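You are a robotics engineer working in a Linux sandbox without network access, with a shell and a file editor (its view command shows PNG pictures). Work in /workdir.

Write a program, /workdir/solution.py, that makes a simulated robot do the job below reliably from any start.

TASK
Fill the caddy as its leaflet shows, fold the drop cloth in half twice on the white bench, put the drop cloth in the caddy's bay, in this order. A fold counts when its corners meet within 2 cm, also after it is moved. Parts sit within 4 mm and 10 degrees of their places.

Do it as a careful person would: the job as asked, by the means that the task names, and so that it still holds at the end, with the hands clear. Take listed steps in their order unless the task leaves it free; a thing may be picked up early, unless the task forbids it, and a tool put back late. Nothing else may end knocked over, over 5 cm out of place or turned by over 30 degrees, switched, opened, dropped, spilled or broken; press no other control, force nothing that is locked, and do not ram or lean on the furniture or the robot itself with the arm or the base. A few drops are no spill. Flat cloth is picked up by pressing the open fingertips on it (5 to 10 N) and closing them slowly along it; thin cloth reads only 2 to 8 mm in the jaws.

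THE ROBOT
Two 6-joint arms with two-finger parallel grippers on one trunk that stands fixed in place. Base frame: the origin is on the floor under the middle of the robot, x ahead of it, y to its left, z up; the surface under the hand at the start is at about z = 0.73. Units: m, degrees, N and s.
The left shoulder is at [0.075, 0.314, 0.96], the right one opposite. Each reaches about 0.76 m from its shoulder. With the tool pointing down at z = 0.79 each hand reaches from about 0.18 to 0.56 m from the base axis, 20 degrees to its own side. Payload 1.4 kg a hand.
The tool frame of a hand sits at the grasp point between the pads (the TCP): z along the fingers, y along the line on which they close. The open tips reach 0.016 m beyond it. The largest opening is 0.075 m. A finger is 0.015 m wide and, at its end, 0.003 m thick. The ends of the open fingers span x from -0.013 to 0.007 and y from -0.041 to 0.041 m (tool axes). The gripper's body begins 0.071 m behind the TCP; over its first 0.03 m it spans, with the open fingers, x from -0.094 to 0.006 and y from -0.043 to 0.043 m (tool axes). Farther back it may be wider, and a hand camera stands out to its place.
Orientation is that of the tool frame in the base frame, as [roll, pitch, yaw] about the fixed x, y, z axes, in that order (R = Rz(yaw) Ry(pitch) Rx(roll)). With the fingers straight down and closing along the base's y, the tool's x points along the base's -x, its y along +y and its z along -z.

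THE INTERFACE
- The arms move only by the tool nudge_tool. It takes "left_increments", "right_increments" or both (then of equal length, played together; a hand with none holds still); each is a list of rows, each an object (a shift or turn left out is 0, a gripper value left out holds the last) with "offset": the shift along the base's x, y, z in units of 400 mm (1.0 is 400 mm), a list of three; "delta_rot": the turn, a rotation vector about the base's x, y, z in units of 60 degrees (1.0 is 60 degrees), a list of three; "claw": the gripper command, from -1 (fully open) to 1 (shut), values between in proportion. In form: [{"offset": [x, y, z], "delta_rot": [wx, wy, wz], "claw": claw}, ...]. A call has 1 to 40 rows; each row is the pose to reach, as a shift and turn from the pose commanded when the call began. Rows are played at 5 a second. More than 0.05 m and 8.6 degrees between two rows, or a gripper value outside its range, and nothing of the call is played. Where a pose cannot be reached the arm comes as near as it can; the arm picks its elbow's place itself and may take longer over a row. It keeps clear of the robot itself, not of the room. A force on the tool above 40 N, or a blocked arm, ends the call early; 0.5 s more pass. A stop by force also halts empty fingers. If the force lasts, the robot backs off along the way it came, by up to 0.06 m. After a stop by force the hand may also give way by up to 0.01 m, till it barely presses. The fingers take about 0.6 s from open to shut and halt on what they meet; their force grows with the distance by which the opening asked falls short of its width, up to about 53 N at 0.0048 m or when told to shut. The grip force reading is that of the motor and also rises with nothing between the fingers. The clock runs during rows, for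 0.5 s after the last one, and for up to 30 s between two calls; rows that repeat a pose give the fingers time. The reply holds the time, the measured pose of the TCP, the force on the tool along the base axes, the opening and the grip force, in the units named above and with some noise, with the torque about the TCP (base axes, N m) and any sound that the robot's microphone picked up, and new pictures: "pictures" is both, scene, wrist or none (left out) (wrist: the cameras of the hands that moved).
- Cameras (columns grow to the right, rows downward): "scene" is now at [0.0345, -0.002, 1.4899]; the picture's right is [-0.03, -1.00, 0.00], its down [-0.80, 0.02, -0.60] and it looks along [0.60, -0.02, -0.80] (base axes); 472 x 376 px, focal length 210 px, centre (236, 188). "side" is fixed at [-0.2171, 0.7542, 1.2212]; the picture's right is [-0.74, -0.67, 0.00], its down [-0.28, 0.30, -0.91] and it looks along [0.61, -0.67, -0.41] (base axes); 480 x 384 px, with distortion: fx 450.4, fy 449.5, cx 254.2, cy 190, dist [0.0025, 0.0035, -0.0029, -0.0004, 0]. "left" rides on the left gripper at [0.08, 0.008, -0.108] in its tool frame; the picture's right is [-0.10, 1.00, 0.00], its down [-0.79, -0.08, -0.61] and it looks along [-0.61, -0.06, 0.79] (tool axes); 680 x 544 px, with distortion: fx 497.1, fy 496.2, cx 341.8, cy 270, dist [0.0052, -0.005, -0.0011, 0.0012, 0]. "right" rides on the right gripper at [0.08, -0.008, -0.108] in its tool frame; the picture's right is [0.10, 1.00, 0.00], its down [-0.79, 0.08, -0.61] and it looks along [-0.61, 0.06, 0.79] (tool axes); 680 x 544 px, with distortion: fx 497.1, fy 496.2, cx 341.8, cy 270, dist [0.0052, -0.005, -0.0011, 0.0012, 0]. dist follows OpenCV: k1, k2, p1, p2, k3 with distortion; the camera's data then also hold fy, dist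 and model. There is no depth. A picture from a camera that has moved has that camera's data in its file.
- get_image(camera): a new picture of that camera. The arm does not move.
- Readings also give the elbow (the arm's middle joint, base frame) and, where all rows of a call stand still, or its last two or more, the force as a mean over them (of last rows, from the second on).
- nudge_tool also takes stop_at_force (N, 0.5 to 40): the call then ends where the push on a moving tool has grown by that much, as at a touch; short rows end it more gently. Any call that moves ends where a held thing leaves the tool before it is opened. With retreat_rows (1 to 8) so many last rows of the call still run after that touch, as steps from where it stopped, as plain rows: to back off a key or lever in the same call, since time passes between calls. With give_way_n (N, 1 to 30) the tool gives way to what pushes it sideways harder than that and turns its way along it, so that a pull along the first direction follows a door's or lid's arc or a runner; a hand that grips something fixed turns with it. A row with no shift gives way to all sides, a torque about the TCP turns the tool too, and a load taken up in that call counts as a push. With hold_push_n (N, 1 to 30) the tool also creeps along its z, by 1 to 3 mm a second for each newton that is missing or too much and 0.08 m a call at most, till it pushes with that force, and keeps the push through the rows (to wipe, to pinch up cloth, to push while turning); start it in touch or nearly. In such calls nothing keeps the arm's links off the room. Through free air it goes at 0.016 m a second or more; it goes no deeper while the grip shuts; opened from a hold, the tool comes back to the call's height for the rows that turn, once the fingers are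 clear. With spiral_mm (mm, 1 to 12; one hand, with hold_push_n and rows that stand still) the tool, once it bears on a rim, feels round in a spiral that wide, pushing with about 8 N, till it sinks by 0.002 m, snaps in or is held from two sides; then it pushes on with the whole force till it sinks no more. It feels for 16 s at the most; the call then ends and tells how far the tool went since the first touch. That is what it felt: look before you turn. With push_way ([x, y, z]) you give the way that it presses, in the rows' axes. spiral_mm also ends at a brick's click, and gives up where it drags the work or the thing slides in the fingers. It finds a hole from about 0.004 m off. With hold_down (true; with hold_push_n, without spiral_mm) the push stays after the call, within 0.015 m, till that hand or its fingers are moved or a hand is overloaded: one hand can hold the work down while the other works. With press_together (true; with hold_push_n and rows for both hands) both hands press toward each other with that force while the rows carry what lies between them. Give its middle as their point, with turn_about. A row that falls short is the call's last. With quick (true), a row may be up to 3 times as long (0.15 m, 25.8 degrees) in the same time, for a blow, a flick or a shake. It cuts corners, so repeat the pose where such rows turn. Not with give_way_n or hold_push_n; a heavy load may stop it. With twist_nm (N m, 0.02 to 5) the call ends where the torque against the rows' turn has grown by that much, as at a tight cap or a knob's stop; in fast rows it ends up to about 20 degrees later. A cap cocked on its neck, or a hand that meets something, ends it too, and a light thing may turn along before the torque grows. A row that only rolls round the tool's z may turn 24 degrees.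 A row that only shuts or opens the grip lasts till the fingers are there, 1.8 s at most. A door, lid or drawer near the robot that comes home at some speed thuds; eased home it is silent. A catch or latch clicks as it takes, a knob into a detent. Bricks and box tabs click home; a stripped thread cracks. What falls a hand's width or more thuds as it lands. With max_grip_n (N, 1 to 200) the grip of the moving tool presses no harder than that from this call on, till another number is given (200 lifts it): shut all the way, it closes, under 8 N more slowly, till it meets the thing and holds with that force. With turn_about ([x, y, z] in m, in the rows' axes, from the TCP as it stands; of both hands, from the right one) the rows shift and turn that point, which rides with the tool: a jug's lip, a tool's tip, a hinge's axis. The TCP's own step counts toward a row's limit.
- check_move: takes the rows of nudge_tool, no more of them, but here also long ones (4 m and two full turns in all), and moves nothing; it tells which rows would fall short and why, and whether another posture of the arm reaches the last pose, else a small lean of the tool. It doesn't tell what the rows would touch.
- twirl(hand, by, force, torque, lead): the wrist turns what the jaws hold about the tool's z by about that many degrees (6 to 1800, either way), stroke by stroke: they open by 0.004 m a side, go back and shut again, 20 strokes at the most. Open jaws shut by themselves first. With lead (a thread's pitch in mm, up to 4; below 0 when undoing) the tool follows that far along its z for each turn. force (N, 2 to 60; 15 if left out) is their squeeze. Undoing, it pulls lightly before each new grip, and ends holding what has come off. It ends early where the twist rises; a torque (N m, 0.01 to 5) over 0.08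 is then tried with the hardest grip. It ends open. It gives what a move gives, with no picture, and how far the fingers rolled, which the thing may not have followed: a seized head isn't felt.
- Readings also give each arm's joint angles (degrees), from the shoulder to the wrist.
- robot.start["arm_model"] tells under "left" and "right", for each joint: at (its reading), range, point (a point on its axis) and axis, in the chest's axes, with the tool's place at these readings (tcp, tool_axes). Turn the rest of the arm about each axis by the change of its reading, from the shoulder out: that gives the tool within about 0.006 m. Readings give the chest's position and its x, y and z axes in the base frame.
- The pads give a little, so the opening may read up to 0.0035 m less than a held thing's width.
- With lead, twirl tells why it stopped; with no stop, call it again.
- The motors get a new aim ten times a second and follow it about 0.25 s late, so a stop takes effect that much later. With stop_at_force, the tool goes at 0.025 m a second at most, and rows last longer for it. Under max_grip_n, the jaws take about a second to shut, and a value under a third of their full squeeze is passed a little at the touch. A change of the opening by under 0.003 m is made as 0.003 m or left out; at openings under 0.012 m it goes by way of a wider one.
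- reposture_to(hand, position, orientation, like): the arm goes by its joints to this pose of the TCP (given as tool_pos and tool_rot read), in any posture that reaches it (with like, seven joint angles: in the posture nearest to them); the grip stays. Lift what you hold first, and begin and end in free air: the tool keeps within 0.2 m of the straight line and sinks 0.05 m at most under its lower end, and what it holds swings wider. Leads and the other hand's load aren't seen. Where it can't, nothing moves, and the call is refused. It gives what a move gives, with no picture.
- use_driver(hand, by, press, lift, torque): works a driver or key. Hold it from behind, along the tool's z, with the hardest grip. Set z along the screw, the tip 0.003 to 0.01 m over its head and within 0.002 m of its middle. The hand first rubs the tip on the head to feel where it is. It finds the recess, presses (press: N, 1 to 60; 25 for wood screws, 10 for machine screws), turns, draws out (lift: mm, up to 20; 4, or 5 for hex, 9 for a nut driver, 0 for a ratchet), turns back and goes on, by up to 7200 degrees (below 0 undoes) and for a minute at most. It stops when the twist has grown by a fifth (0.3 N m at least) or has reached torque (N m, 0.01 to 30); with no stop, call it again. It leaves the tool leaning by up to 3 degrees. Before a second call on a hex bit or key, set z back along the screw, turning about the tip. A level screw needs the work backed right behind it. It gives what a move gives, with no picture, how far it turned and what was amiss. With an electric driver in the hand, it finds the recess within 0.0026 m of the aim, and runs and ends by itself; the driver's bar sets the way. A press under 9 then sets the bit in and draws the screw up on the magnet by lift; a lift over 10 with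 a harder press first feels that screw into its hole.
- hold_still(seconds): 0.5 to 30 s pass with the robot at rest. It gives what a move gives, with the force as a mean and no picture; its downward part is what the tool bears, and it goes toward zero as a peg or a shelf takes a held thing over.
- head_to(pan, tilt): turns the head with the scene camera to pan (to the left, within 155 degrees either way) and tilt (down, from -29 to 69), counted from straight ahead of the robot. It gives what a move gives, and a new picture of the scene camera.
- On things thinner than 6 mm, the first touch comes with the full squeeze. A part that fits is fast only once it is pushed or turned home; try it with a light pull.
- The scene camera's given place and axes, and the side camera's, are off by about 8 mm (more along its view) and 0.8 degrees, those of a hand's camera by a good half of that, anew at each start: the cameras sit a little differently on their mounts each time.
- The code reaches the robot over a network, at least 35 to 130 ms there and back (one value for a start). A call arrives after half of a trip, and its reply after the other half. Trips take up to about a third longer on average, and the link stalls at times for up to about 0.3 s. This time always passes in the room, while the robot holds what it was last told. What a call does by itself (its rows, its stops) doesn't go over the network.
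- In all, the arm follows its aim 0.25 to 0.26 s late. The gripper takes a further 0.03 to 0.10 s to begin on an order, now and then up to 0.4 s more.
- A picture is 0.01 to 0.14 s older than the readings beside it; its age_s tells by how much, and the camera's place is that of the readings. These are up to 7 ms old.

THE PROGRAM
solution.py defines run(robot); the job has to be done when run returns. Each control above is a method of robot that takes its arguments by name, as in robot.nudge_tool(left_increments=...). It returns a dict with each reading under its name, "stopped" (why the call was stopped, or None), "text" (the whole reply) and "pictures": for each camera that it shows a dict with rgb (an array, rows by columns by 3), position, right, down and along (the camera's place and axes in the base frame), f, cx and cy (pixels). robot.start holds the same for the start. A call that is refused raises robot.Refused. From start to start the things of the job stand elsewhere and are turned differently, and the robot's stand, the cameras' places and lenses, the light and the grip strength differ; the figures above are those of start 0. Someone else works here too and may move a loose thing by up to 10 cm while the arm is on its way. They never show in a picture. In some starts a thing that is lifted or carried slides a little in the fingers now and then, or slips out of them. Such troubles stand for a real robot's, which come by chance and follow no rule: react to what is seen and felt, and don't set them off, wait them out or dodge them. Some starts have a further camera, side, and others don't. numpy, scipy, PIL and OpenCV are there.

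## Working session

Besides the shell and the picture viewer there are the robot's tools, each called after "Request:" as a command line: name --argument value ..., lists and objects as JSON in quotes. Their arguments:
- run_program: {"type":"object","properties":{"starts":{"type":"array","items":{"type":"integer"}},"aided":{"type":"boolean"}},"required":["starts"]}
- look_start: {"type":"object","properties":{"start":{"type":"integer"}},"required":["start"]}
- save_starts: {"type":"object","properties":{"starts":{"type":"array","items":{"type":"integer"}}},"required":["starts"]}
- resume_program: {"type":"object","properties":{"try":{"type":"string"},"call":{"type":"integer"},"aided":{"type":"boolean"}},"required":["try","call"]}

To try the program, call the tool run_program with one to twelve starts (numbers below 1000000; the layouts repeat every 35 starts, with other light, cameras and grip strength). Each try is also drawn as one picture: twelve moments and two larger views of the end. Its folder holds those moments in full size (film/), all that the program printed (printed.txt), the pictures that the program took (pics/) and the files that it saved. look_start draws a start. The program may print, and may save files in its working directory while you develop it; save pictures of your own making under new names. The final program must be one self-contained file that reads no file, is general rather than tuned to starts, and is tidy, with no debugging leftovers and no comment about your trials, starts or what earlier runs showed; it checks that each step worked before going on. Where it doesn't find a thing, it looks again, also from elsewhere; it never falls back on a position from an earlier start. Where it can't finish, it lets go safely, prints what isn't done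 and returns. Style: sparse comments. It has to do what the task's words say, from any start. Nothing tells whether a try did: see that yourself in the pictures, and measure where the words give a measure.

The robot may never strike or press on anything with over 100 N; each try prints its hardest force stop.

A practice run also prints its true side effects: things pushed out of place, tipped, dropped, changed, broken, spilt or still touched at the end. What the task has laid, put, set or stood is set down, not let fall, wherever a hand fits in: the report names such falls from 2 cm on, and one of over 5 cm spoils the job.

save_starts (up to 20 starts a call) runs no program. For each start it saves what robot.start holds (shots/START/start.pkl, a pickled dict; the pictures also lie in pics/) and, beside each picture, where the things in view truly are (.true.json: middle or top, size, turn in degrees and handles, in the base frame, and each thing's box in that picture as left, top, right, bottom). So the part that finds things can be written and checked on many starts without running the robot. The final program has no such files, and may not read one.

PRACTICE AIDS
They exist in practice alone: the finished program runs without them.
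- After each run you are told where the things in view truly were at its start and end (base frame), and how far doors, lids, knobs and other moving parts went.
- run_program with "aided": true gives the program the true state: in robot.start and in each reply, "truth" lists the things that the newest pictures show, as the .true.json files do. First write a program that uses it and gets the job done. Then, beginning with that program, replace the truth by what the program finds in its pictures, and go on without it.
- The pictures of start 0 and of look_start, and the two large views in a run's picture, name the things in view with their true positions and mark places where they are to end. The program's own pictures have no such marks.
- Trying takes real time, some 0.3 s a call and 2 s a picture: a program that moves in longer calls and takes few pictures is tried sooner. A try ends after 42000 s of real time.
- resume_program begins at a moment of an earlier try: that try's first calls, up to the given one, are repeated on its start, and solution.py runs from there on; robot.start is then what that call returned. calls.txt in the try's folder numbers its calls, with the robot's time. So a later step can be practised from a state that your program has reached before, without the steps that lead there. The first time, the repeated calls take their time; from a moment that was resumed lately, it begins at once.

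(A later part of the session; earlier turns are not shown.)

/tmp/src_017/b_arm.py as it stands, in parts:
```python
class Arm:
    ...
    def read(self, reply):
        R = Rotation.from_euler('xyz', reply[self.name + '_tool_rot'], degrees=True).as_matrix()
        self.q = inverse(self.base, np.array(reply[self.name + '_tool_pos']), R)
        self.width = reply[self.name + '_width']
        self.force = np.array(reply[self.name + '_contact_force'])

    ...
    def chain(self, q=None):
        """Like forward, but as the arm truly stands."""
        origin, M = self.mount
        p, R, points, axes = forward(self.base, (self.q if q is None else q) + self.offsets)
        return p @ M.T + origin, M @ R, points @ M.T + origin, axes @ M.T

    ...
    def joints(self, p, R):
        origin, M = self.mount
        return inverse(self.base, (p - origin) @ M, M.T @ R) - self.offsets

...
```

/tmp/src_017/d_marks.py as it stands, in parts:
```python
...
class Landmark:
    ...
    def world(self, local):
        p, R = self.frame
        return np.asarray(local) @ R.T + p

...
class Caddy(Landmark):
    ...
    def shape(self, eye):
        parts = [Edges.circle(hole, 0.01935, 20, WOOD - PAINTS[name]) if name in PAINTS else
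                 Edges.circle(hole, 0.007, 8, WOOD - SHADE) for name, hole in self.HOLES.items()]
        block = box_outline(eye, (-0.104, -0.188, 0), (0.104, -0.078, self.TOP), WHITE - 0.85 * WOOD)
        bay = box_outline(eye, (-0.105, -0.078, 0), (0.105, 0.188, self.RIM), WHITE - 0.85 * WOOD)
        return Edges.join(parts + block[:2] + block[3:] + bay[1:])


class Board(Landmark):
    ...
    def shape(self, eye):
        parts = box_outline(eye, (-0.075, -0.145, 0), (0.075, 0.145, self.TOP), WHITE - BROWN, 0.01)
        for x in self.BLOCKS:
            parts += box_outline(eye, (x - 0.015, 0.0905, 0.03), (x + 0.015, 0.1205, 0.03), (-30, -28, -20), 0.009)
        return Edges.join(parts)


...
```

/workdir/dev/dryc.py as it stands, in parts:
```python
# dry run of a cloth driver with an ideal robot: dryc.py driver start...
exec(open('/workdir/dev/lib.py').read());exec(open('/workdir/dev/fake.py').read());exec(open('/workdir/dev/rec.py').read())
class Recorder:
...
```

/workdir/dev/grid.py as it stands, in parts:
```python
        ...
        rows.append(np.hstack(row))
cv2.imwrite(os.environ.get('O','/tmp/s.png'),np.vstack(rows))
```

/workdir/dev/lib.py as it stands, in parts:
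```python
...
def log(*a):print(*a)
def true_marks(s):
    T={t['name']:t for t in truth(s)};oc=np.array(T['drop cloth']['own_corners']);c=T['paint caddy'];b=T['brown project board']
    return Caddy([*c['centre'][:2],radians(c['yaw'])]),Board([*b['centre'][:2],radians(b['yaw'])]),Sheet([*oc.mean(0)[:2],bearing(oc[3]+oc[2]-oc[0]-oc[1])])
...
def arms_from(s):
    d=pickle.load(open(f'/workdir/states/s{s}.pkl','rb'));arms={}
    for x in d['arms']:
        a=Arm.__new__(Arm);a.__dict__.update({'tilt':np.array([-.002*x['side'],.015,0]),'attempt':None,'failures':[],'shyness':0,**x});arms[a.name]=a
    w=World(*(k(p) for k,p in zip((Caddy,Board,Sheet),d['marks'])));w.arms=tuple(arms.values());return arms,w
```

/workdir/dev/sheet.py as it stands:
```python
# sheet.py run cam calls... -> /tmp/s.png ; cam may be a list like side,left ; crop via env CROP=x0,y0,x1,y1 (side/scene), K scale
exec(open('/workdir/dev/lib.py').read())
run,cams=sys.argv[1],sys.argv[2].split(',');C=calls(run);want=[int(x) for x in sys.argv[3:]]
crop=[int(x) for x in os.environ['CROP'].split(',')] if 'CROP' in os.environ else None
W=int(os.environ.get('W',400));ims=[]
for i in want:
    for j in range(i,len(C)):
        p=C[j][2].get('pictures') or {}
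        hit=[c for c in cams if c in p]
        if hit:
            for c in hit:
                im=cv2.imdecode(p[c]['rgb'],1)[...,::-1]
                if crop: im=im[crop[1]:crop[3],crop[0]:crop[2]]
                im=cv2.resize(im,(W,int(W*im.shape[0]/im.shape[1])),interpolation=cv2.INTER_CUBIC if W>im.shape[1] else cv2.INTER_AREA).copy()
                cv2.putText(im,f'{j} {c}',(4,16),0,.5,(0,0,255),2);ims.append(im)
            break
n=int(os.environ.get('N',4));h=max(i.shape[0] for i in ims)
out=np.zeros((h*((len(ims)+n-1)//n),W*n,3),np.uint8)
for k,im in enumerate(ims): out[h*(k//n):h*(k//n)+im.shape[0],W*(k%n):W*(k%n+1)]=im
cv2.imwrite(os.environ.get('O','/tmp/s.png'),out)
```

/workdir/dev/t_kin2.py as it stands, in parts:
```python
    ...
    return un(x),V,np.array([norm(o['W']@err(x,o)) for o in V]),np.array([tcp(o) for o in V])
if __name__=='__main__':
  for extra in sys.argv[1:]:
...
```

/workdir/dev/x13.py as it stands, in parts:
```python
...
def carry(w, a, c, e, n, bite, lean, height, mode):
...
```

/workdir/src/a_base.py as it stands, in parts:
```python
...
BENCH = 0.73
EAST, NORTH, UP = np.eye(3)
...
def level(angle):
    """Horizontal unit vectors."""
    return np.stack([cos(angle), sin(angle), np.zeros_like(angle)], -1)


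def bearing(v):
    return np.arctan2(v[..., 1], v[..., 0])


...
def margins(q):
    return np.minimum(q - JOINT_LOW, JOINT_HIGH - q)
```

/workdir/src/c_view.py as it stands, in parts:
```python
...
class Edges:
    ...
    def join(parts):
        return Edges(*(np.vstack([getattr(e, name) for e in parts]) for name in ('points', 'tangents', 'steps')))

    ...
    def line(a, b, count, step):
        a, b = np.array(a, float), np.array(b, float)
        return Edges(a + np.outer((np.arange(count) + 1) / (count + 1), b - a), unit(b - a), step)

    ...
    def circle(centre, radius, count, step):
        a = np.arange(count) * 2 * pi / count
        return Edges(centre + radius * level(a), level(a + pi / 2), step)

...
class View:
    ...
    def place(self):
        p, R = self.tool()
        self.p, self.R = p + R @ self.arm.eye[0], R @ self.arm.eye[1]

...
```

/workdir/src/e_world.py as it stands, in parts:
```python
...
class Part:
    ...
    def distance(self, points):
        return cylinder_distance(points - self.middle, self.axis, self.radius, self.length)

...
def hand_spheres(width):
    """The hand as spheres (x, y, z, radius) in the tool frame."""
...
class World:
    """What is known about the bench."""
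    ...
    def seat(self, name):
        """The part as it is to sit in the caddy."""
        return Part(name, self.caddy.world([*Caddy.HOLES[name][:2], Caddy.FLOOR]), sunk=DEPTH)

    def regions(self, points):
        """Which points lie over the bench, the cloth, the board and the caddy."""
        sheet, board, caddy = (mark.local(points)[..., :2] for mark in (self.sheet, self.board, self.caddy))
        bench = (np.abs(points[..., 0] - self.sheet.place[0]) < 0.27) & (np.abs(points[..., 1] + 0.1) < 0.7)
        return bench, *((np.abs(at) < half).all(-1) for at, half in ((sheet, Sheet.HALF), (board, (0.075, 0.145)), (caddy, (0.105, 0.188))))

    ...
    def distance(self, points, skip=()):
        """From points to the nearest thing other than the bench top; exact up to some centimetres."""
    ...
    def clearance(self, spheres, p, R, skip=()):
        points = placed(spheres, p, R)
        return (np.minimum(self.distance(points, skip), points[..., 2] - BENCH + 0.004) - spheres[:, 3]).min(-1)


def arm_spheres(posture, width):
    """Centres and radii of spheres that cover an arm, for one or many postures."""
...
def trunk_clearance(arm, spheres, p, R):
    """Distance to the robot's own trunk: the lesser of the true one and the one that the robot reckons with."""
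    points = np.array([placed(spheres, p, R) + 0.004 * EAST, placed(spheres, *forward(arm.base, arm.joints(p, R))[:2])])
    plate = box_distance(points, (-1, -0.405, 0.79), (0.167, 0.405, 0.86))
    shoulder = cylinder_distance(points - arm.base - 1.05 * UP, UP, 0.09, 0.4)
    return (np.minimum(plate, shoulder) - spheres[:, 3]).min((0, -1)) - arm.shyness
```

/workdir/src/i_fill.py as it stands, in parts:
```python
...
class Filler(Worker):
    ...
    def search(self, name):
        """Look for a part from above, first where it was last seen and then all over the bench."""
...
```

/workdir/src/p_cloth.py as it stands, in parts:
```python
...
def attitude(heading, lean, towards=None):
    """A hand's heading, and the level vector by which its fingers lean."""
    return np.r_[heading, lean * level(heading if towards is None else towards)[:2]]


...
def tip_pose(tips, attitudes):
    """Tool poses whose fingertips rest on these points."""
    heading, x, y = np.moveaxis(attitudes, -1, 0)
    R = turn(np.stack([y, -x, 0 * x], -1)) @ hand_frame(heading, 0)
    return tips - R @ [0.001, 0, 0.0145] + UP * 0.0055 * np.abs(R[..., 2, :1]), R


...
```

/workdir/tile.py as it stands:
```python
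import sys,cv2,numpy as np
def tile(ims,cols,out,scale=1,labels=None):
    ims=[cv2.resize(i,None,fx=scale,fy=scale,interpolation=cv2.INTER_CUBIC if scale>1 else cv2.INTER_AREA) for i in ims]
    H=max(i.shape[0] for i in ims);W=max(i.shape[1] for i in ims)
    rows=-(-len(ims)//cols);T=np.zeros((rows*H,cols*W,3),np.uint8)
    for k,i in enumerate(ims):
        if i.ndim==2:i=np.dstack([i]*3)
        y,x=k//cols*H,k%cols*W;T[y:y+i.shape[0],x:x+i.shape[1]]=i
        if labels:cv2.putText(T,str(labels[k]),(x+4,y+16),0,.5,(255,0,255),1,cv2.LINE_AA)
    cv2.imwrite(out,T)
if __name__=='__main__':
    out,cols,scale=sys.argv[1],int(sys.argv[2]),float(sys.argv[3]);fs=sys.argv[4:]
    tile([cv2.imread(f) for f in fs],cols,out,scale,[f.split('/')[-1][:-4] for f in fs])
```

```bash
cd /workdir; cat src/a_base.py src/b_arm.py src/f_hands.py
```

```text
"""Fill the paint caddy, fold the drop cloth twice and lay it in the caddy's bay."""
from contextlib import contextmanager, suppress
from copy import copy
from functools import cache, reduce
from itertools import chain
from typing import NamedTuple

import cv2
import numpy as np
from numpy import cos, pi, radians, sin
from numpy.linalg import norm
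from scipy import ndimage
from scipy.optimize import least_squares
from scipy.spatial.transform import Rotation

BENCH = 0.73
EAST, NORTH, UP = np.eye(3)
OPEN = 0.075


class Trouble(Exception):
    """A step could not be done."""


class Blocked(Trouble):
    """The arm did not get where it was sent."""


class Dropped(Exception):
    """What the hand held is gone."""


# ---------------------------------------------------------------- geometry

def turn(vector):
    return Rotation.from_rotvec(vector).as_matrix()


def turn_of(matrix):
    return Rotation.from_matrix(matrix).as_rotvec()


def about(axis, angle):
    angle = np.asarray(angle)[..., None, None]
    cross = np.cross(np.eye(3), axis)
    return np.eye(3) + sin(angle) * cross + (1 - cos(angle)) * (cross @ cross)


def unit(v):
    return v / np.maximum(norm(v, axis=-1, keepdims=True), 1e-12)


def level(angle):
    """Horizontal unit vectors."""
    return np.stack([cos(angle), sin(angle), np.zeros_like(angle)], -1)


def bearing(v):
    return np.arctan2(v[..., 1], v[..., 0])


def wrap(angle):
    return (angle + pi) % (2 * pi) - pi


def at_height(point, z):
    return np.array([point[0], point[1], z])


def frame_along(axis, side):
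    x = unit(np.cross(side, axis))
    return np.c_[x, np.cross(axis, x), axis]


def hand_frame(heading, pitch):
    """Fingers down, then leaning forward by pitch towards heading."""
    return about(UP, heading) @ about(NORTH, pi - pitch)


# -------------------------------------------------------------- kinematics

SHOULDER, UPPER_ARM, FOREARM, WRIST = np.array([[0.02, 0, 0.96], [0, 0, 0.264], [0.245, 0, 0.06], [0.074, 0, 0]])
TOOL_OFFSET = np.array([0.044, 0, 0.1663])
TOOL_AT_ZERO = about(NORTH, pi / 2)
JOINT_LOW = radians([-140, -88, -72, -88, -88, -118])
JOINT_HIGH = radians([140, 118, 85, 88, 88, 118])


def forward(base, q):
    """TCP, tool axes, and a point and an axis for each joint; for one or many postures."""
    q = np.moveaxis(q, -1, 0)
    swing = about(UP, q[0])
    upper, fore, wrist = (swing @ about(NORTH, angle) for angle in np.cumsum(q[1:4], 0))
    R = wrist @ about(UP, q[4]) @ about(EAST, q[5]) @ TOOL_AT_ZERO
    zero = np.zeros_like(R[..., 0])
    points = base + np.cumsum([zero, swing @ SHOULDER, upper @ UPPER_ARM, fore @ FOREARM, wrist @ WRIST, zero], 0)
    axes = np.array([swing[..., 2], swing[..., 1], swing[..., 1], swing[..., 1], wrist[..., 2], R[..., 2]])
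    return points[5] + R @ TOOL_OFFSET, R, points, axes


def inverse(base, p, R):
    """Joint angles for one or many tool poses; the elbow bends past its limit where the arm is too short."""
    centre = p - R @ TOOL_OFFSET - base
    swing = bearing(centre)
    M = about(UP, -swing) @ R @ TOOL_AT_ZERO.T
    dip = np.arctan2(-M[..., 2, 0], M[..., 0, 0])
    r = np.hypot(centre[..., 0], centre[..., 1]) - SHOULDER[0] - WRIST[0] * cos(dip)
    z = centre[..., 2] - SHOULDER[2] + WRIST[0] * sin(dip)
    upper, fore = norm(UPPER_ARM), norm(FOREARM)
    stretch = (r * r + z * z - upper ** 2 - fore ** 2) / (2 * upper * fore)
    bend = np.arccos(np.clip(stretch, -1, 1)) - np.sqrt(np.maximum(stretch - 1, 0))
    lift = np.arctan2(r, z) - np.arctan2(fore * sin(bend), upper + fore * cos(bend))
    elbow = bend - np.arctan2(FOREARM[0], FOREARM[2])
    return np.stack([swing, lift, elbow, dip - lift - elbow, np.arcsin(np.clip(M[..., 1, 0], -1, 1)),
                     np.arctan2(-M[..., 1, 2], M[..., 1, 1])], -1)


def margins(q):
    return np.minimum(q - JOINT_LOW, JOINT_HIGH - q)


class Arm:
    """One arm: its calibration, and commands that lead each joint by its friction lag."""

    def __init__(self, name, start):
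        self.name = name
        self.side = 1 if name == 'left' else -1
        self.base = np.array([0.06, 0.3 * self.side, 0])
        self.offsets, self.shift, self.tilt = np.zeros(6), np.zeros(3), np.zeros(3)
        self.read(start)
        self.aim = self.q.copy()
        self.opening = OPEN
        self.lag = np.stack([np.zeros(6), radians([0.25, 1.1, 0.8, 0.6, 0.7, 0.7])], 1)
        self.lag_cov = np.tile(np.diag(radians([0.3, 0.25]) ** 2), (6, 1, 1))
        camera = start['pictures'][name]
        p, R = forward(self.base, self.q)[:2]
        self.eye = R.T @ (camera['position'] - p), R.T @ camera_axes(camera)
        self.attempt, self.failures, self.shyness = None, [], 0

    @contextmanager
    def wary(self):
        """If the step fails, keep away from the pose that was attempted, and from the trunk if the arm was stopped."""
        try:
            yield
        except Trouble as trouble:
            log('TROUBLE', trouble)  #D
            self.failures.append(self.attempt)
            self.shyness += 0.005 * isinstance(trouble, Blocked)

    def take_heart(self):
        self.failures, self.shyness = [], 0

    def read(self, reply):
        R = Rotation.from_euler('xyz', reply[self.name + '_tool_rot'], degrees=True).as_matrix()
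        self.q = inverse(self.base, np.array(reply[self.name + '_tool_pos']), R)
        self.width = reply[self.name + '_width']
        self.force = np.array(reply[self.name + '_contact_force'])

    @property
    def mount(self):
        """The shift and turn by which the whole arm is off."""
        pivot, R = self.base + 0.96 * UP, turn(self.tilt + [0.002 * self.side, -0.015, 0])
        return pivot - R @ pivot + self.shift, R

    def chain(self, q=None):
        """Like forward, but as the arm truly stands."""
        origin, M = self.mount
        p, R, points, axes = forward(self.base, (self.q if q is None else q) + self.offsets)
        return p @ M.T + origin, M @ R, points @ M.T + origin, axes @ M.T

    def pose(self, q=None):
        return self.chain(q)[:2]

    def joints(self, p, R):
        origin, M = self.mount
        return inverse(self.base, (p - origin) @ M, M.T @ R) - self.offsets

    def slack(self, p, R):
        """How far the joints stay from their limits, in radians; negative out of reach."""
        return margins(self.joints(p, R)).min(-1)

    def jacobian(self, point):
        """How a point that rides with the tool moves with each joint."""
        _, _, origins, axes = self.chain()
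        return np.cross(axes, point - origins).T

    def raised(self, p, R, z):
        """The pose lifted to at least that height, and drawn in as far as the reach demands."""
        if z <= p[2]:
            return p, R
        points = at_height(p, z) - np.outer(np.arange(0, 0.15, 0.005), level(bearing(p - self.base)))
        return points[np.argmax(self.slack(points, R) > 0.03)], R

    def line(self, poses, start=None):
        """Joint path along straight lines through the poses."""
        q = self.q if start is None else start
        path, (p0, R0) = [q[None]], self.pose(q)
        for p, R in poses:
            w = turn_of(R @ R0.T)
            t = np.linspace(0, 1, 2 + int(max(norm(p - p0) / 0.01, norm(w) / 0.04)))[1:, None]
            path.append(self.joints(p0 + t * (p - p0), turn(t * w) @ R0))
            p0, R0 = p, R
        return self.checked(np.vstack(path))

    def arc(self, pose, start=None):
        """Joint path that turns all joints evenly."""
        q, goal = self.q if start is None else start, self.joints(*pose)
        return self.checked(np.linspace(q, goal, 2 + int(np.abs(goal - q).max() / 0.03)))

    def checked(self, path):
        if (margins(path[1:]) + [0, 0, 0.2, 0, 0, 0]).min() < -0.07:
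            raise Trouble(f'the {self.name} hand cannot reach')
        return path

    def effort(self, path):
        """Progress along a joint path, in rows at full speed."""
        p, R = forward(self.base, path)[:2]
        shifts, turns = norm(np.diff(p, axis=0), axis=1), norm(turn_of(R[1:] @ R[:-1].mT), axis=1)
        return np.r_[0, np.cumsum(np.maximum(shifts / 0.04, turns / 0.125) + 1e-6)]

    def lead(self, path):
        """Commands that drag the joints along the path."""
        middle, half = self.lag.T
        aims, aim, q = [], self.aim, self.q
        for goal in path:
            moving = np.abs(goal - q) > 0.08 * half + radians(0.02)
            aim = np.where(moving, goal + middle + half * np.sign(goal - q), aim)
            q = np.where(moving, goal, q)
            aims.append(np.clip(aim, JOINT_LOW, JOINT_HIGH))
        return aims

    def learn(self, before, aims):
        """Update each joint's dead band from the lag that is left after a free move."""
        middle, half = self.lag.T
        q, way = before, np.zeros(6)
        for aim in aims:
            dragged = np.clip(q, aim - middle - half, aim - middle + half)
            way = np.where(np.abs(dragged - q) > 1e-4, np.sign(dragged - q), way)
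            q = dragged
        for j in np.flatnonzero(way):
            h = np.array([1, way[j]])
            travel = min(np.abs(self.q - before).max(), 0.5)
            cov = self.lag_cov[j] + np.diag(radians([0.3, 0.15]) ** 2) * (travel + 0.02)
            gain = cov @ h / (h @ cov @ h + radians(0.15) ** 2)
            self.lag[j] += gain * (self.aim[j] - self.q[j] - h @ self.lag[j])
            self.lag_cov[j] = cov - np.outer(gain, h @ cov)
        self.lag[:, 1] = np.clip(self.lag[:, 1], radians(0.1), radians(2))
        self.lag[:, 0] = np.clip(self.lag[:, 0], *(self.aim - self.q + np.outer([-1.2, 1.2], self.lag[:, 1])))

    def forget_aim(self):
        """The robot has reset its command to about where the arm is."""
        self.aim = self.q.copy()
        self.lag[:, 0] = 0
        self.lag_cov[:] = np.diag(radians([0.6, 0.1]) ** 2)


def camera_axes(picture):
    u, _, vt = np.linalg.svd(np.c_[picture['right'], picture['down'], picture['along']])
    return u @ vt


class Body:
    """Plays joint paths on the robot."""

    def __init__(self, robot):
        self.robot = robot
        self.left, self.right = self.arms = Arm('left', robot.start), Arm('right', robot.start)
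        self.reply = robot.start

    def call(self, control, **arguments):
        self.reply = getattr(self.robot, control)(**arguments)
        for arm in self.arms:
            arm.read(self.reply)
        return self.reply

    def send(self, aims, openings=None, **options):
        """One call through the commanded joint angles; steps that are too long are split."""
        poses = {arm: [forward(arm.base, q)[:2] for q in [arm.aim, *aims[arm]]] for arm in aims}
        count = len(next(iter(aims.values())))
        widths = {arm: np.r_[arm.opening, np.broadcast_to((openings or {}).get(arm, arm.opening), count)] for arm in aims}
        rows = {arm: [] for arm in aims}
        for i in range(count):
            steps = {arm: (way[i + 1][0] - way[i][0], turn_of(way[i + 1][1] @ way[i][1].T)) for arm, way in poses.items()}
            parts = 1 + int(max(max(norm(d) / 0.049, norm(w) / 0.147) for d, w in steps.values()))
            for arm, (d, w) in steps.items():
                p, R = poses[arm][i]
                rows[arm] += [(p + t * d, turn(t * w) @ R, widths[arm][i + 1]) for t in np.arange(1, parts + 1) / parts]
        origin = {arm: poses[arm][0] for arm in aims}
        total = len(next(iter(rows.values())))
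        for first in range(0, total, 40):
            arguments = dict(options)
            if first + 40 < total:
                arguments.pop('pictures', None)
            for arm in aims:
                p0, R0 = origin[arm]
                arguments[arm.name + '_increments'] = [
                    {'offset': ((p - p0) / 0.4).tolist(), 'delta_rot': (turn_of(R @ R0.T) * 3 / pi).tolist(),
                     'claw': float(np.clip(1 - 2 * width / OPEN, -1, 1))} for p, R, width in rows[arm][first:first + 40]]
                origin[arm] = rows[arm][first:first + 40][-1][:2]
            reply = self.call('nudge_tool', **arguments)
            short = [arm for arm in aims if reply['stopped'] or f'{arm.name} hand out of reach' in reply['text']]
            for arm in aims:
                arm.aim, arm.opening = aims[arm][-1], widths[arm][-1]
            for arm in short:
                arm.forget_aim()
            if short:
                return False
        return True

    def move(self, paths, speed=1.0, openings=None, free=True, rest=0, **options):
        """Run joint paths together, easing in and out. False if the robot stopped short."""
        efforts = {arm: arm.effort(path) for arm, path in paths.items()}
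        length = max(effort[-1] for effort in efforts.values()) / speed
        pace = [1.0]
        while sum(pace) < length:
            i = np.arange(len(pace) + 1)
            pace = np.minimum(1, np.minimum(0.5 * (i + 1), 0.25 * 2.0 ** i[::-1]))
        t = np.r_[np.cumsum(pace) / sum(pace), np.ones(rest)]
        before = {arm: arm.q for arm in paths}
        aims = {arm: arm.lead(np.stack([np.interp(t * efforts[arm][-1], efforts[arm], joint) for joint in path.T], 1))
                for arm, path in paths.items()}
        done = self.send(aims, openings, **options)
        if done and free:
            for arm in paths:
                arm.learn(before[arm], aims[arm])
        return done

    def reach(self, goals, within=0.002, tries=3, speed=0.5, **options):
        """Straight to the goal poses, then correct what is left."""
        for _ in range(tries):
            if not self.move({arm: arm.line([pose]) for arm, pose in goals.items()}, speed, **options):
                return False
            goals = {arm: (p, R) for arm, (p, R) in goals.items()
                     if norm(arm.pose()[0] - p) > within or norm(turn_of(arm.pose()[1] @ R.T)) > 10 * within}
            if not goals:
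                break
        return True

    def inch(self, arm, *steps, free=True, **options):
        """Turn a few joints by these steps in turn, while their friction holds the others."""
        middle, half = arm.lag.T
        before, q, aims = arm.q, arm.q, []
        for step in steps:
            rows = 2 + int(np.abs(step).max() / 0.015)
            aims += list(q + middle + half * np.sign(step) + np.outer(np.arange(1, rows + 1) / rows, step))
            q = q + step
        done = self.send({arm: aims + aims[-1:]}, **options)
        if done and free:
            arm.learn(before, aims)
        return done

    def ease(self, *arms):
        """Stop pushing, without moving."""
        return self.send({arm: [arm.q + arm.lag[:, 0]] * 2 for arm in arms})

    def grip(self, openings, rows=1, **options):
        """Change the openings evenly over some rows while the arms stand still."""
        ramps = {arm: np.linspace(min(arm.opening, arm.width) if width < arm.width else arm.width, width, rows + 1)[1:]
                 for arm, width in openings.items()}
        return self.send({arm: [arm.aim] * rows for arm in openings}, ramps, **options)


class Worker(Body):
    """Moves about the bench and looks at it."""

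    def __init__(self, robot):
        super().__init__(robot)
        self.world = None

    def picture(self, arm):
        """What the arm's camera shows now."""
        pictures = self.reply.get('pictures') or {}
        if arm.name not in pictures:
            pictures = self.robot.get_image(camera=arm.name)['pictures']
        return View(pictures[arm.name], arm).hide_gripper()

    def parking(self, arm):
        out = radians(72) * arm.side
        return at_height(arm.base + 0.33 * level(out), 0.98), hand_frame(out, 0.1)

    def route(self, arm, pose, load=None, start=None):
        """The lowest joint path to the pose that keeps clear of everything."""
        spheres = hand_spheres(max(arm.opening, arm.width))
        spheres = spheres if load is None else np.vstack([spheres, load.spheres()])
        skip = () if load is None else (load.name,)
        start = arm.q if start is None else start
        ends = arm.pose(start), pose
        best = -1, None
        for z in np.arange(min(ends[0][0][2], pose[0][2]), 1.02, 0.025):
            over = [arm.raised(p, R, z) for p, R in ends]
            try:
                rise = arm.line(over[:1], start)
                across = arm.arc(over[1], rise[-1])
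                path = np.vstack([rise, across, arm.line([pose], across[-1])])
            except Trouble:
                continue
            p, R = arm.pose(path)
            wanted = np.minimum(0.02, 0.25 * np.minimum(norm(p - p[0], axis=1), norm(p - p[-1], axis=1)))
            margins = self.world.clearance(spheres, p, R, skip) - wanted, 4 * (trunk_clearance(arm, spheres, p, R) - 0.4 * wanted)
            margin = min(m.min() - min(0, m[0], m[-1]) for m in margins)
            best = max(best, (margin, path), key=lambda option: option[0])
            if margin >= -0.001:
                break
        if best[0] < -0.015:
            raise Trouble(f'no free way for the {arm.name} hand')
        return best[1]

    def travel(self, goals, load=None, speed=1.0, **options):
        paths = {arm: self.route(arm, pose, load) for arm, pose in goals.items()}
        for idle in set(self.arms) - set(goals):
            if arms_gap({**paths, idle: idle.q}, OPEN).min() < 0.06:
                self.move({idle: self.route(idle, self.parking(idle))})
        self.move(paths, speed, **options)
        for arm, (p, _) in goals.items():
            if norm(arm.pose()[0] - p) > 0.03:
                raise Blocked(f'the {arm.name} hand was stopped on its way')

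    def park(self, *arms):
        away = {arm: self.parking(arm) for arm in arms if norm(arm.pose()[0] - self.parking(arm)[0]) > 0.05}
        if away:
            self.travel(away)

    def viewpoint(self, arm, target, distance, swing, pitch, lowest=0.9, row=130):
        """The usable pose nearest to one that shows target in that row, swing degrees off the arm's direction."""
        swings, pitches, distances = (a.ravel() for a in np.meshgrid(
            np.arange(-60, 61, 15), np.arange(-25, 46, 10), np.arange(-0.09, 0.16, 0.03)))
        R = hand_frame(bearing(target - arm.base) + radians(swing + swings), radians(pitches))
        ray = R @ arm.eye[1] @ unit(np.array([0, (row - 270) / 497, 1]))
        p = target - ray * (distance + distances)[:, None] - R @ arm.eye[0]
        cost = np.abs(swings) / 30 + np.abs(pitches - pitch) / 20 + np.abs(distances) / 0.05
        cost += 100 * ((arm.slack(p, R) < 0.08) | (p[:, 2] < lowest) | (trunk_clearance(arm, hand_spheres(OPEN), p, R) < 0.02))
        cost += 100 * (self.world.clearance(hand_spheres(OPEN), p, R) < 0.03) + 100 * (np.abs(bearing(p - arm.base)) > 1.6)
        best = cost.argmin()
        return (p[best], R[best]) if cost[best] < 100 else None

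    def overview(self):
        """Rough places of caddy, board and cloth from the head camera."""
        self.move({arm: arm.arc(self.parking(arm)) for arm in self.arms}, openings={arm: OPEN for arm in self.arms})
        for pan, tilt in ((0, 56), (-12, 50), (12, 62)):
            view = View(self.call('head_to', pan=pan, tilt=tilt)['pictures']['scene'])
            found = [find_landmark(Caddy([0.47, -0.35, 0]), view, radians(np.arange(0, 360, 6))),
                     find_landmark(Board([0.42, 0.28, 0]), view, radians(np.arange(-180, 0, 6))),
                     find_landmark(Sheet([0.45, 0.05, 0]), view, radians(np.arange(-24, 25, 4)))]
            if min(share for _, share in found) > 0.35:
                return World(*(mark for mark, _ in found), self.arms)
        raise Trouble('caddy, board and cloth were not all found')

    def look_down(self):
        """Pictures of the landmarks from high up and from many sides, with the postures."""
        world = self.world
        holes, board, sheet = world.caddy.world([0, -0.12, 0.02]), world.board.frame[0], world.sheet
        wishes = {self.left: [(board + [-0.06, 0, 0], 0.42, 0, -15), (board + [-0.14, 0.02, 0], 0.36, 10, -25),
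                              (board + [0.03, 0.03, 0], 0.36, 50, -5), (board + [0.17, 0.02, 0], 0.36, 0, -15),
                              (board + [0.13, 0, 0], 0.32, -50, 5), (board + [0.1, -0.03, 0], 0.3, 30, 25),
                              (sheet.world([0.08, 0.05, 0]), 0.34, 0, 25), (sheet.world([-0.13, 0.12, 0]), 0.33, -30, 5)],
                  self.right: [(holes, 0.36, 0, -5), (holes, 0.26, -45, 5), (holes, 0.22, 0, 35), (holes, 0.24, 45, 15),
                               (sheet.world([-0.1, -0.08, 0]), 0.33, 20, 5), (sheet.world([0.1, -0.08, 0]), 0.32, -20, 25),
                               (holes, 0.2, 15, -15), (world.caddy.frame[0], 0.36, -15, 15)]}
        shots = {arm: [] for arm in self.arms}
        for pair in zip(*wishes.values()):
            goals = {arm: self.viewpoint(arm, *wish) or self.parking(arm) for arm, wish in zip(wishes, pair)}
            if goals[self.left][0][1] - goals[self.right][0][1] < 0.25:
                goals[self.right] = self.parking(self.right)
            self.move({arm: arm.arc(pose) for arm, pose in goals.items()}, rest=1, pictures='wrist')
            for arm in goals:
                shots[arm].append((self.reply['pictures'][arm.name], arm.q))
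        return shots

    def look_across(self):
        """Low pictures from where each arm reaches over to the other's side."""
        world, views = self.world, []
        for arm, mark in ((self.right, world.board), (self.left, world.caddy)):
            for x, y, pitch, swing in ((0.3, 0.02, 0.4, 0.4), (0.35, 0.08, 0.6, 0)):
                p = np.array([x, 0.5 * world.sheet.place[1] - 0.02 - y * arm.side, 0.875])
                heading = bearing(p - arm.base)
                heading += np.clip(wrap(bearing(mark.frame[0] - p) - heading), -swing, swing)
                with suppress(Trouble):
                    self.travel({arm: (p, hand_frame(heading, pitch))}, rest=1, pictures='wrist')
                    views.append(self.picture(arm))
        return views

    def refine(self, sightings, views):
        """Adjust all to these sightings, and then to ever closer ones in the views."""
        world = self.world
        for scale in (20, 6, 2):
            adjust(sightings, self.arms, world.landmarks, scale)
        for reach in (5, 3, 2):
            sightings = [s for view in views for s in sight(view, world.landmarks, reach)]
            adjust(sightings, self.arms, world.landmarks, reach / 4)
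        world.parts = {i: world.brush_at_home(i) for i in range(3)}
        return sightings

    def survey(self):
        """Calibrate both arms on the landmarks. Gives the left hand's pictures from above."""
        world, views, sightings = self.world, [], []
        for (arm, shots), mark in zip(self.look_down().items(), (world.board, world.caddy)):
            if not calibrate_eye(arm, [picture for picture, _ in shots]):
                raise Trouble(f'the {arm.name} camera does not show its fingers')
            own = [View(picture, arm, q).hide_gripper() for picture, q in shots]
            if calibrate_arm(arm, own, mark) < 150:
                raise Trouble(f'the {arm.name} camera does not show its landmark')
            sheet = sweep(world.sheet, own, 0.04, 0.004, radians(np.arange(-4, 5)), 4)[0][1]
            sightings += [s for view in own for s in sight(view, [mark])]
            sightings += [(view, world.sheet, *rest) for view in own for _, _, *rest in sight(view, [sheet], 5)]
            views += own
        sightings = self.refine(sightings, views)
        low = [view for view in self.look_across() if lock_on(view, world.landmarks, 35)]
        log('low views', len(low))  #D
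        self.refine(sightings + [s for view in low for s in sight(view, world.landmarks)], views + low)
        return [view for view in views if view.arm is self.left]
```

```bash
cd /workdir; cat > dev/plan_view.py <<'E'
exec(open('/workdir/dev/lib.py').read())
K=520
def px(p): p=np.asarray(p); return np.stack([(.62-p[...,1])*K*.62,(.78-p[...,0])*K*.62],-1).astype(np.int32)
def layout(s,extra=()):
    c,b,sh=true_marks(s); im=np.full((int(.7*K*.62),int(1.28*K*.62),3),255,np.uint8)
    box=lambda m,x0,x1,y0,y1:px(m.world([[x0,y0,0],[x1,y0,0],[x1,y1,0],[x0,y1,0]]))
    e=sh.place[0]-.24; cv2.line(im,px([e,.62]),px([e,-.66]),(0,0,0),1); cv2.line(im,px([.167,.405]),px([.167,-.405]),(0,0,255),1)
    cv2.polylines(im,[box(sh,-.199,.199,-.147,.147)],True,(200,150,100),1); cv2.fillPoly(im,[box(b,-.075,.075,-.145,.145)],(150,190,220)); cv2.fillPoly(im,[box(b,-.067,.067,.09,.12)],(60,100,150))
    cv2.polylines(im,[box(c,-.105,.105,-.078,.188)],True,(0,100,0),2); cv2.fillPoly(im,[box(c,-.105,.105,-.188,-.078)],(150,220,150))
    for n,h in Caddy.HOLES.items(): cv2.circle(im,px(c.world([*h[:2],0])),3,(0,0,200) if isinstance(n,int) else (90,90,90),-1)
    for y in(-.3,.3): cv2.circle(im,px([.06,y]),int(.49*K*.62),(220,220,220),1)
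    for pts,col in extra: cv2.polylines(im,[px(pts)],True,col,1)
    cv2.putText(im,str(s),(4,16),0,.6,(0,0,0),2); cv2.rectangle(im,(0,0),(im.shape[1]-1,im.shape[0]-1),(128,128,128)); return im
def sheet_of(ims,n=4): ims=ims+[ims[0]*0]*(-len(ims)%n); cv2.imwrite('/tmp/s.png',np.vstack([np.hstack(ims[i:i+n]) for i in range(0,len(ims),n)]))
if __name__=='__main__': sheet_of([layout(s) for s in range(20)])
E
OMP_NUM_THREADS=1 python dev/plan_view.py
```

```text
(no output)
```

View /tmp/s.png

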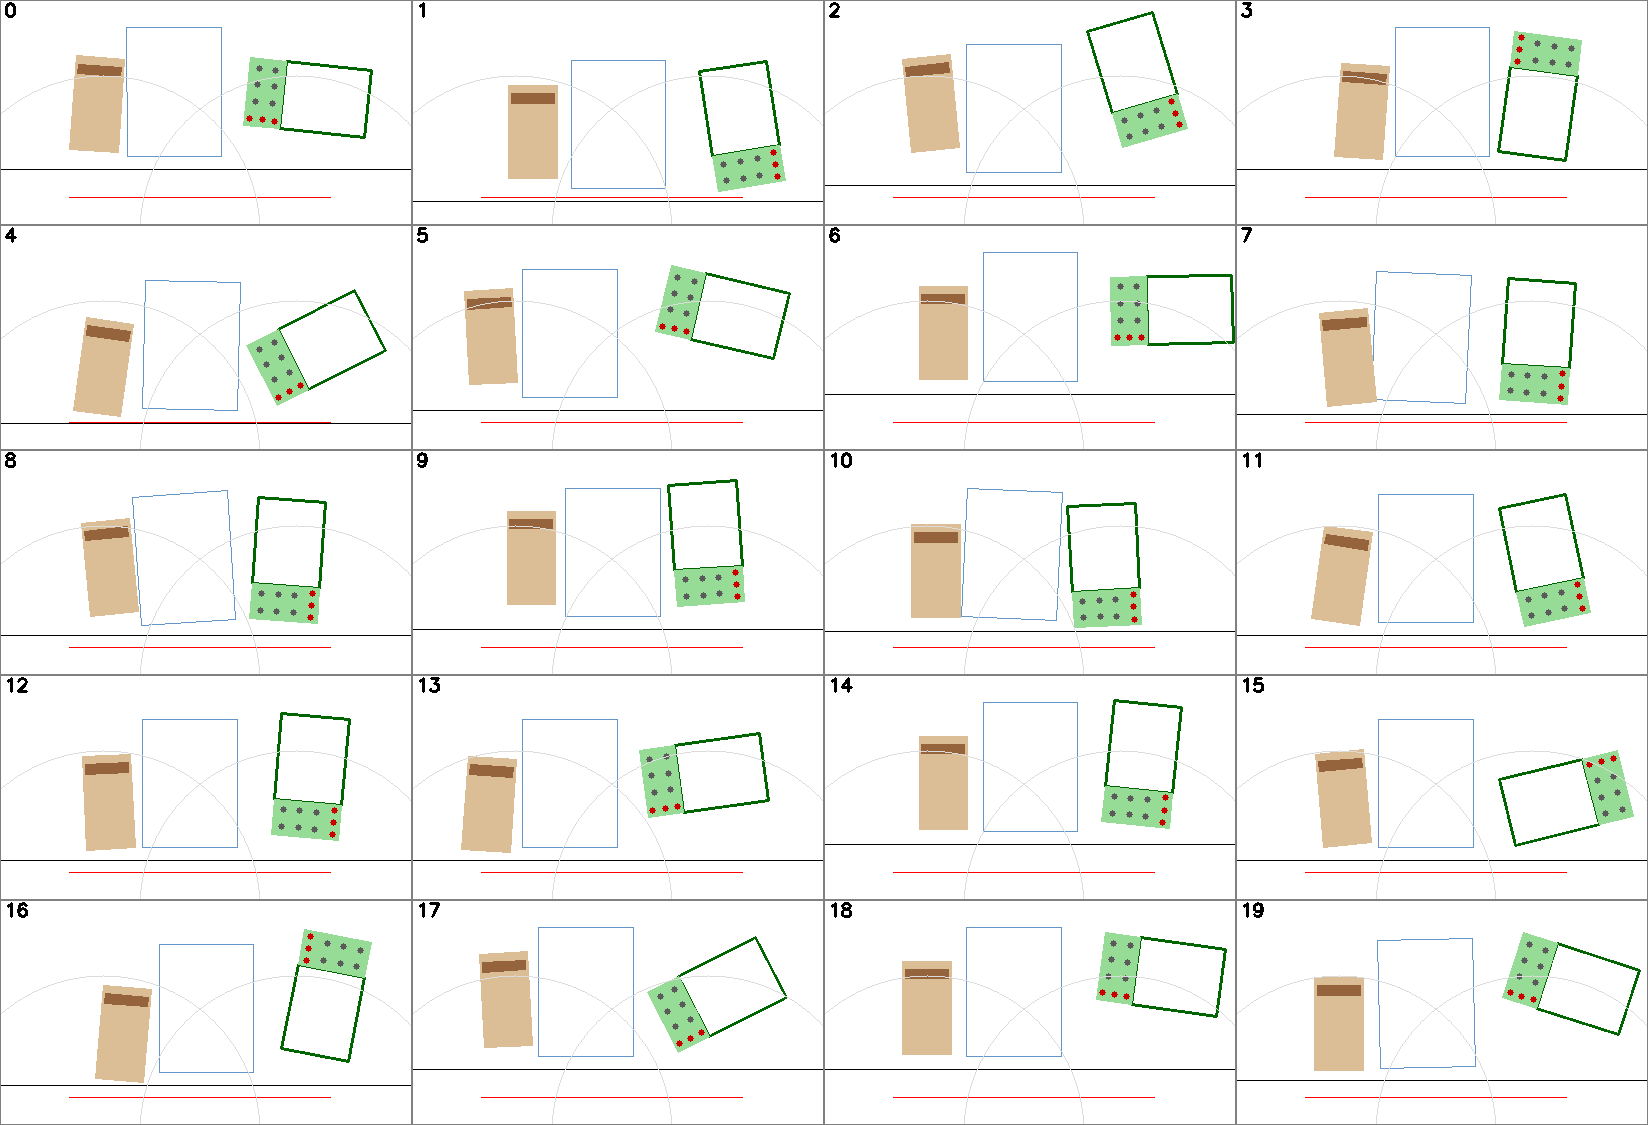

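```bash
cd /workdir; python - <<'E'
import subprocess,re,cv2,numpy as np,os
rows=[]
for s in (1,2,12,7):
    t=open(f'runs/022_start{s}/log.txt').read()
    n=int(re.search(r'(\d+) closing right',t).group(1)); m=int(re.search(r'(\d+) S 11',t).group(1))
    subprocess.run(f'CROP=180,40,520,330 W=400 N=4 O=/tmp/r.png python dev/sheet.py 022_start{s} right {n-4} {n} {m} {m+5}',shell=True)
    rows.append(cv2.imread('/tmp/r.png'))
cv2.imwrite('/tmp/s.png',np.vstack(rows))
E
```

```text
(no output)
```

View /tmp/s.png

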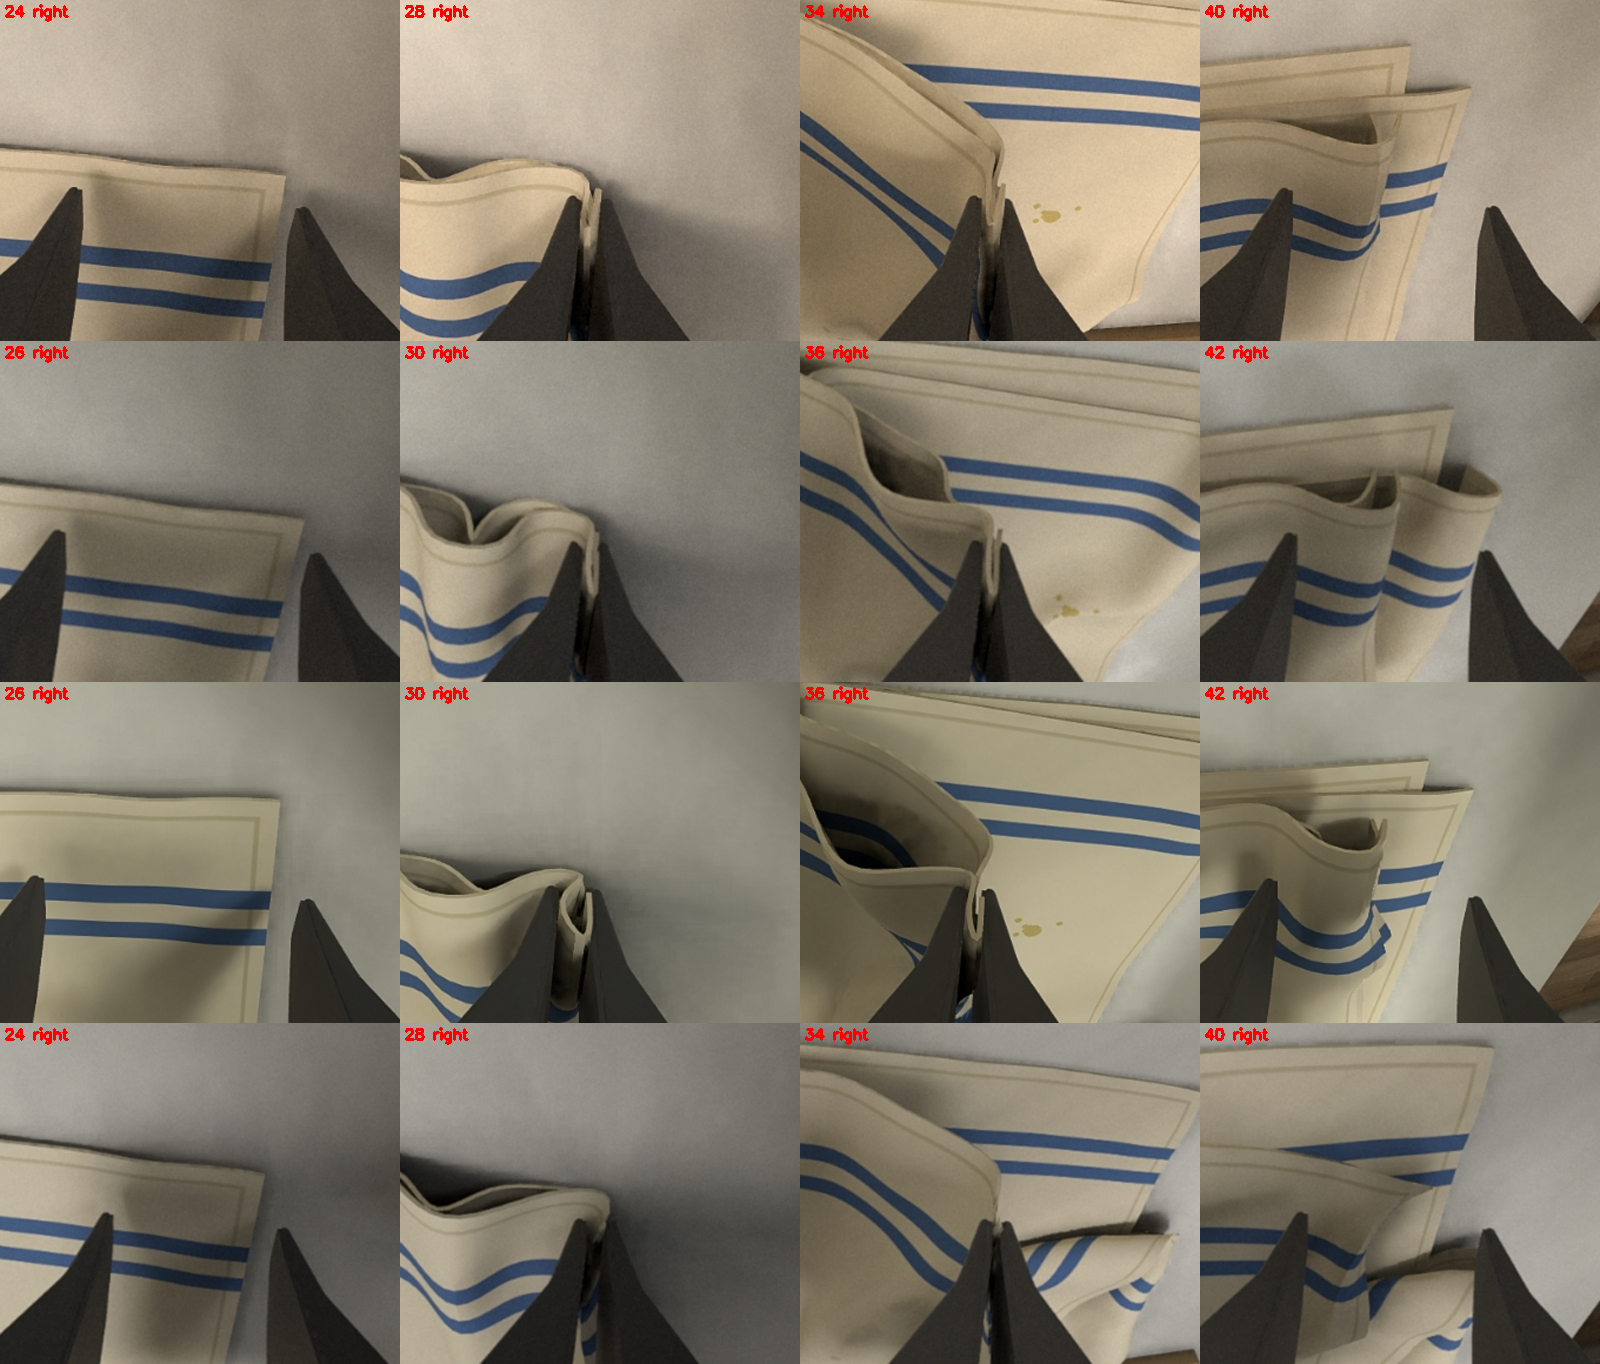

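```bash
cd /workdir
cat > dev/t_room.py <<'E'
exec(open('/workdir/dev/plan_view.py').read().split("if __name__")[0])
arms,_=arms_from(1)
for a in arms.values(): a.offsets[:]=0;a.shift[:]=0;a.tilt=np.array([-.002*a.side,.015,0])
a=arms['right']
for s in range(20):
    w=World(*true_marks(s));w.parts={n:w.seat(n) for n in Caddy.HOLES};out=[]
    edge=w.sheet.place[0]-.24;ax=max(.27,edge+.025)
    for dd in (90,70,50):
        d=level(radians(dd));n=np.cross(UP,d);best=None
        for lean in (50,40):
          for ky in np.arange(-.22,.15,.01):
            K=np.array([ax+.185*sin(radians(dd)),ky,BENCH]);ok=False
            for off in (0,-15,15,-30,30):
                u=level(radians(dd+off));side=np.cross(UP,u);op=.055
                lift=op/2*(sin(radians(lean))*UP+cos(radians(lean))*u)+.004*UP
                tips=np.array([K+.07*n-.012*d+.01*UP,K+.07*n+.02*d,K+.025*n+.02*d])+lift
                p,R=tip_pose(tips,np.array([attitude(bearing(-side),radians(lean),bearing(u))]*3))
                sp=hand_spheres(op);sp=sp[sp[:,2]<-.01];q=a.joints(p,R);c,r=arm_spheres(a.chain(q),op)
                gap=min(w.clearance(sp,p,R).min(),(w.distance(c)-r).min(),trunk_clearance(a,sp,p,R).min())
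                if gap>.012 and margins(q).min()>.05 and w.distance(K+np.outer([0,.1,.2,.294],d)+.01*UP-.03*n).min()>.015: ok=True;break
            if ok:break
          g=K+np.linspace(0,.294,30)[:,None,None]*d+np.linspace(0,.19,20)[:,None]*n
          out.append('%4d %3d%% %3d'%(1000*ky,100*w.regions(g)[2].mean(),off))
    print('%2d edge %.2f |'%(s,edge),' | '.join(out))
E
OMP_NUM_THREADS=1 python dev/t_room.py
```

```text
 0 edge 0.25 |  140  38%  30 |  140  38%  30 |  140  50%  30 |  -49   7%  15 |  -59   4% -30 |  -59   4% -30
 1 edge 0.15 | -199   0%  15 | -220   0%   0 | -210   0%  30 | -220   0%   0 |   30  43%   0 |   30  43%   0
 2 edge 0.20 | -179   0%  30 | -210   0%   0 | -179   0%  30 | -220   0%   0 | -210   0% -30 | -220   0%  15
 3 edge 0.25 |  140  44%  30 |  140  44%  30 |  140  46%  30 | -149   4%   0 | -119  11%  30 | -159   3%   0
 4 edge 0.17 |  140  49%  30 |  140  49%  30 |  -69   9%  15 | -109   1%  15 |   80  35%   0 |   80  35%   0
 5 edge 0.20 |  -29   0%  30 |  -59   0%  30 |  -59   0% -30 |  -69   0%  30 | -109   0% -15 | -109   0% -30
 6 edge 0.25 | -159   0%  15 | -179   0%  30 | -159   0% -30 | -189   0%  30 | -210   0% -30 | -199   0% -30
 7 edge 0.19 | -119   0%  30 | -139   0%  30 | -129   1%  15 | -159   0%   0 | -119   1%  30 | -159   0%   0
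 8 edge 0.20 |  140  46%  30 |  140  46%  30 |  -89   7%  30 | -109   3%   0 |  -79   7%  30 | -119   1%   0
 9 edge 0.22 |  140  40%  30 |  140  40%  30 | -109  10%  30 | -139   2%   0 | -119   5% -30 | -149   1%  15
10 edge 0.22 |  140  50%  30 |  140  50%  30 |  -59  19%  30 |  -99   6%  15 |  -49  18% -30 |  -99   5%   0
11 edge 0.20 | -139   0%  15 | -169   0%   0 | -139   0%  30 | -179   0%   0 | -149   0% -30 | -189   0% -15
12 edge 0.20 | -139   0%  30 | -159   0% -30 | -149   0%  30 | -179   0%   0 | -149   0%  30 | -189   0%  30
13 edge 0.20 |  140  43%  30 |  -29   0%  15 |  -19   1%  30 |  -39   0%  30 |   -9   3% -15 |  -29   1%  30
14 edge 0.25 | -169   0%  30 | -189   0%  30 | -169   0%  30 | -199   0%   0 | -169   0%  30 | -199   0%  30
15 edge 0.20 | -109   0%   0 | -139   0%   0 | -119   0%  30 | -149   0%   0 | -119   0% -30 | -159   0%   0
16 edge 0.20 | -179   0%  30 | -199   0%  30 | -189   0%  15 | -210   0%   0 | -189   0%  30 | -220   0%   0
17 edge 0.25 |  140  35%  30 |  -69   0%  30 |  -49   5%  30 |  -69   1%  30 |  -79   0% -30 |  -89   0% -30
18 edge 0.25 | -119   0% -30 | -159   0%  30 | -169   0% -30 | -159   0% -30 | -220   0%   0 | -220   0% -15
19 edge 0.22 | -119   0% -30 | -149   0%  30 | -179   0% -30 | -169   0% -30 | -220   0%   0 | -220   0%   0
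```

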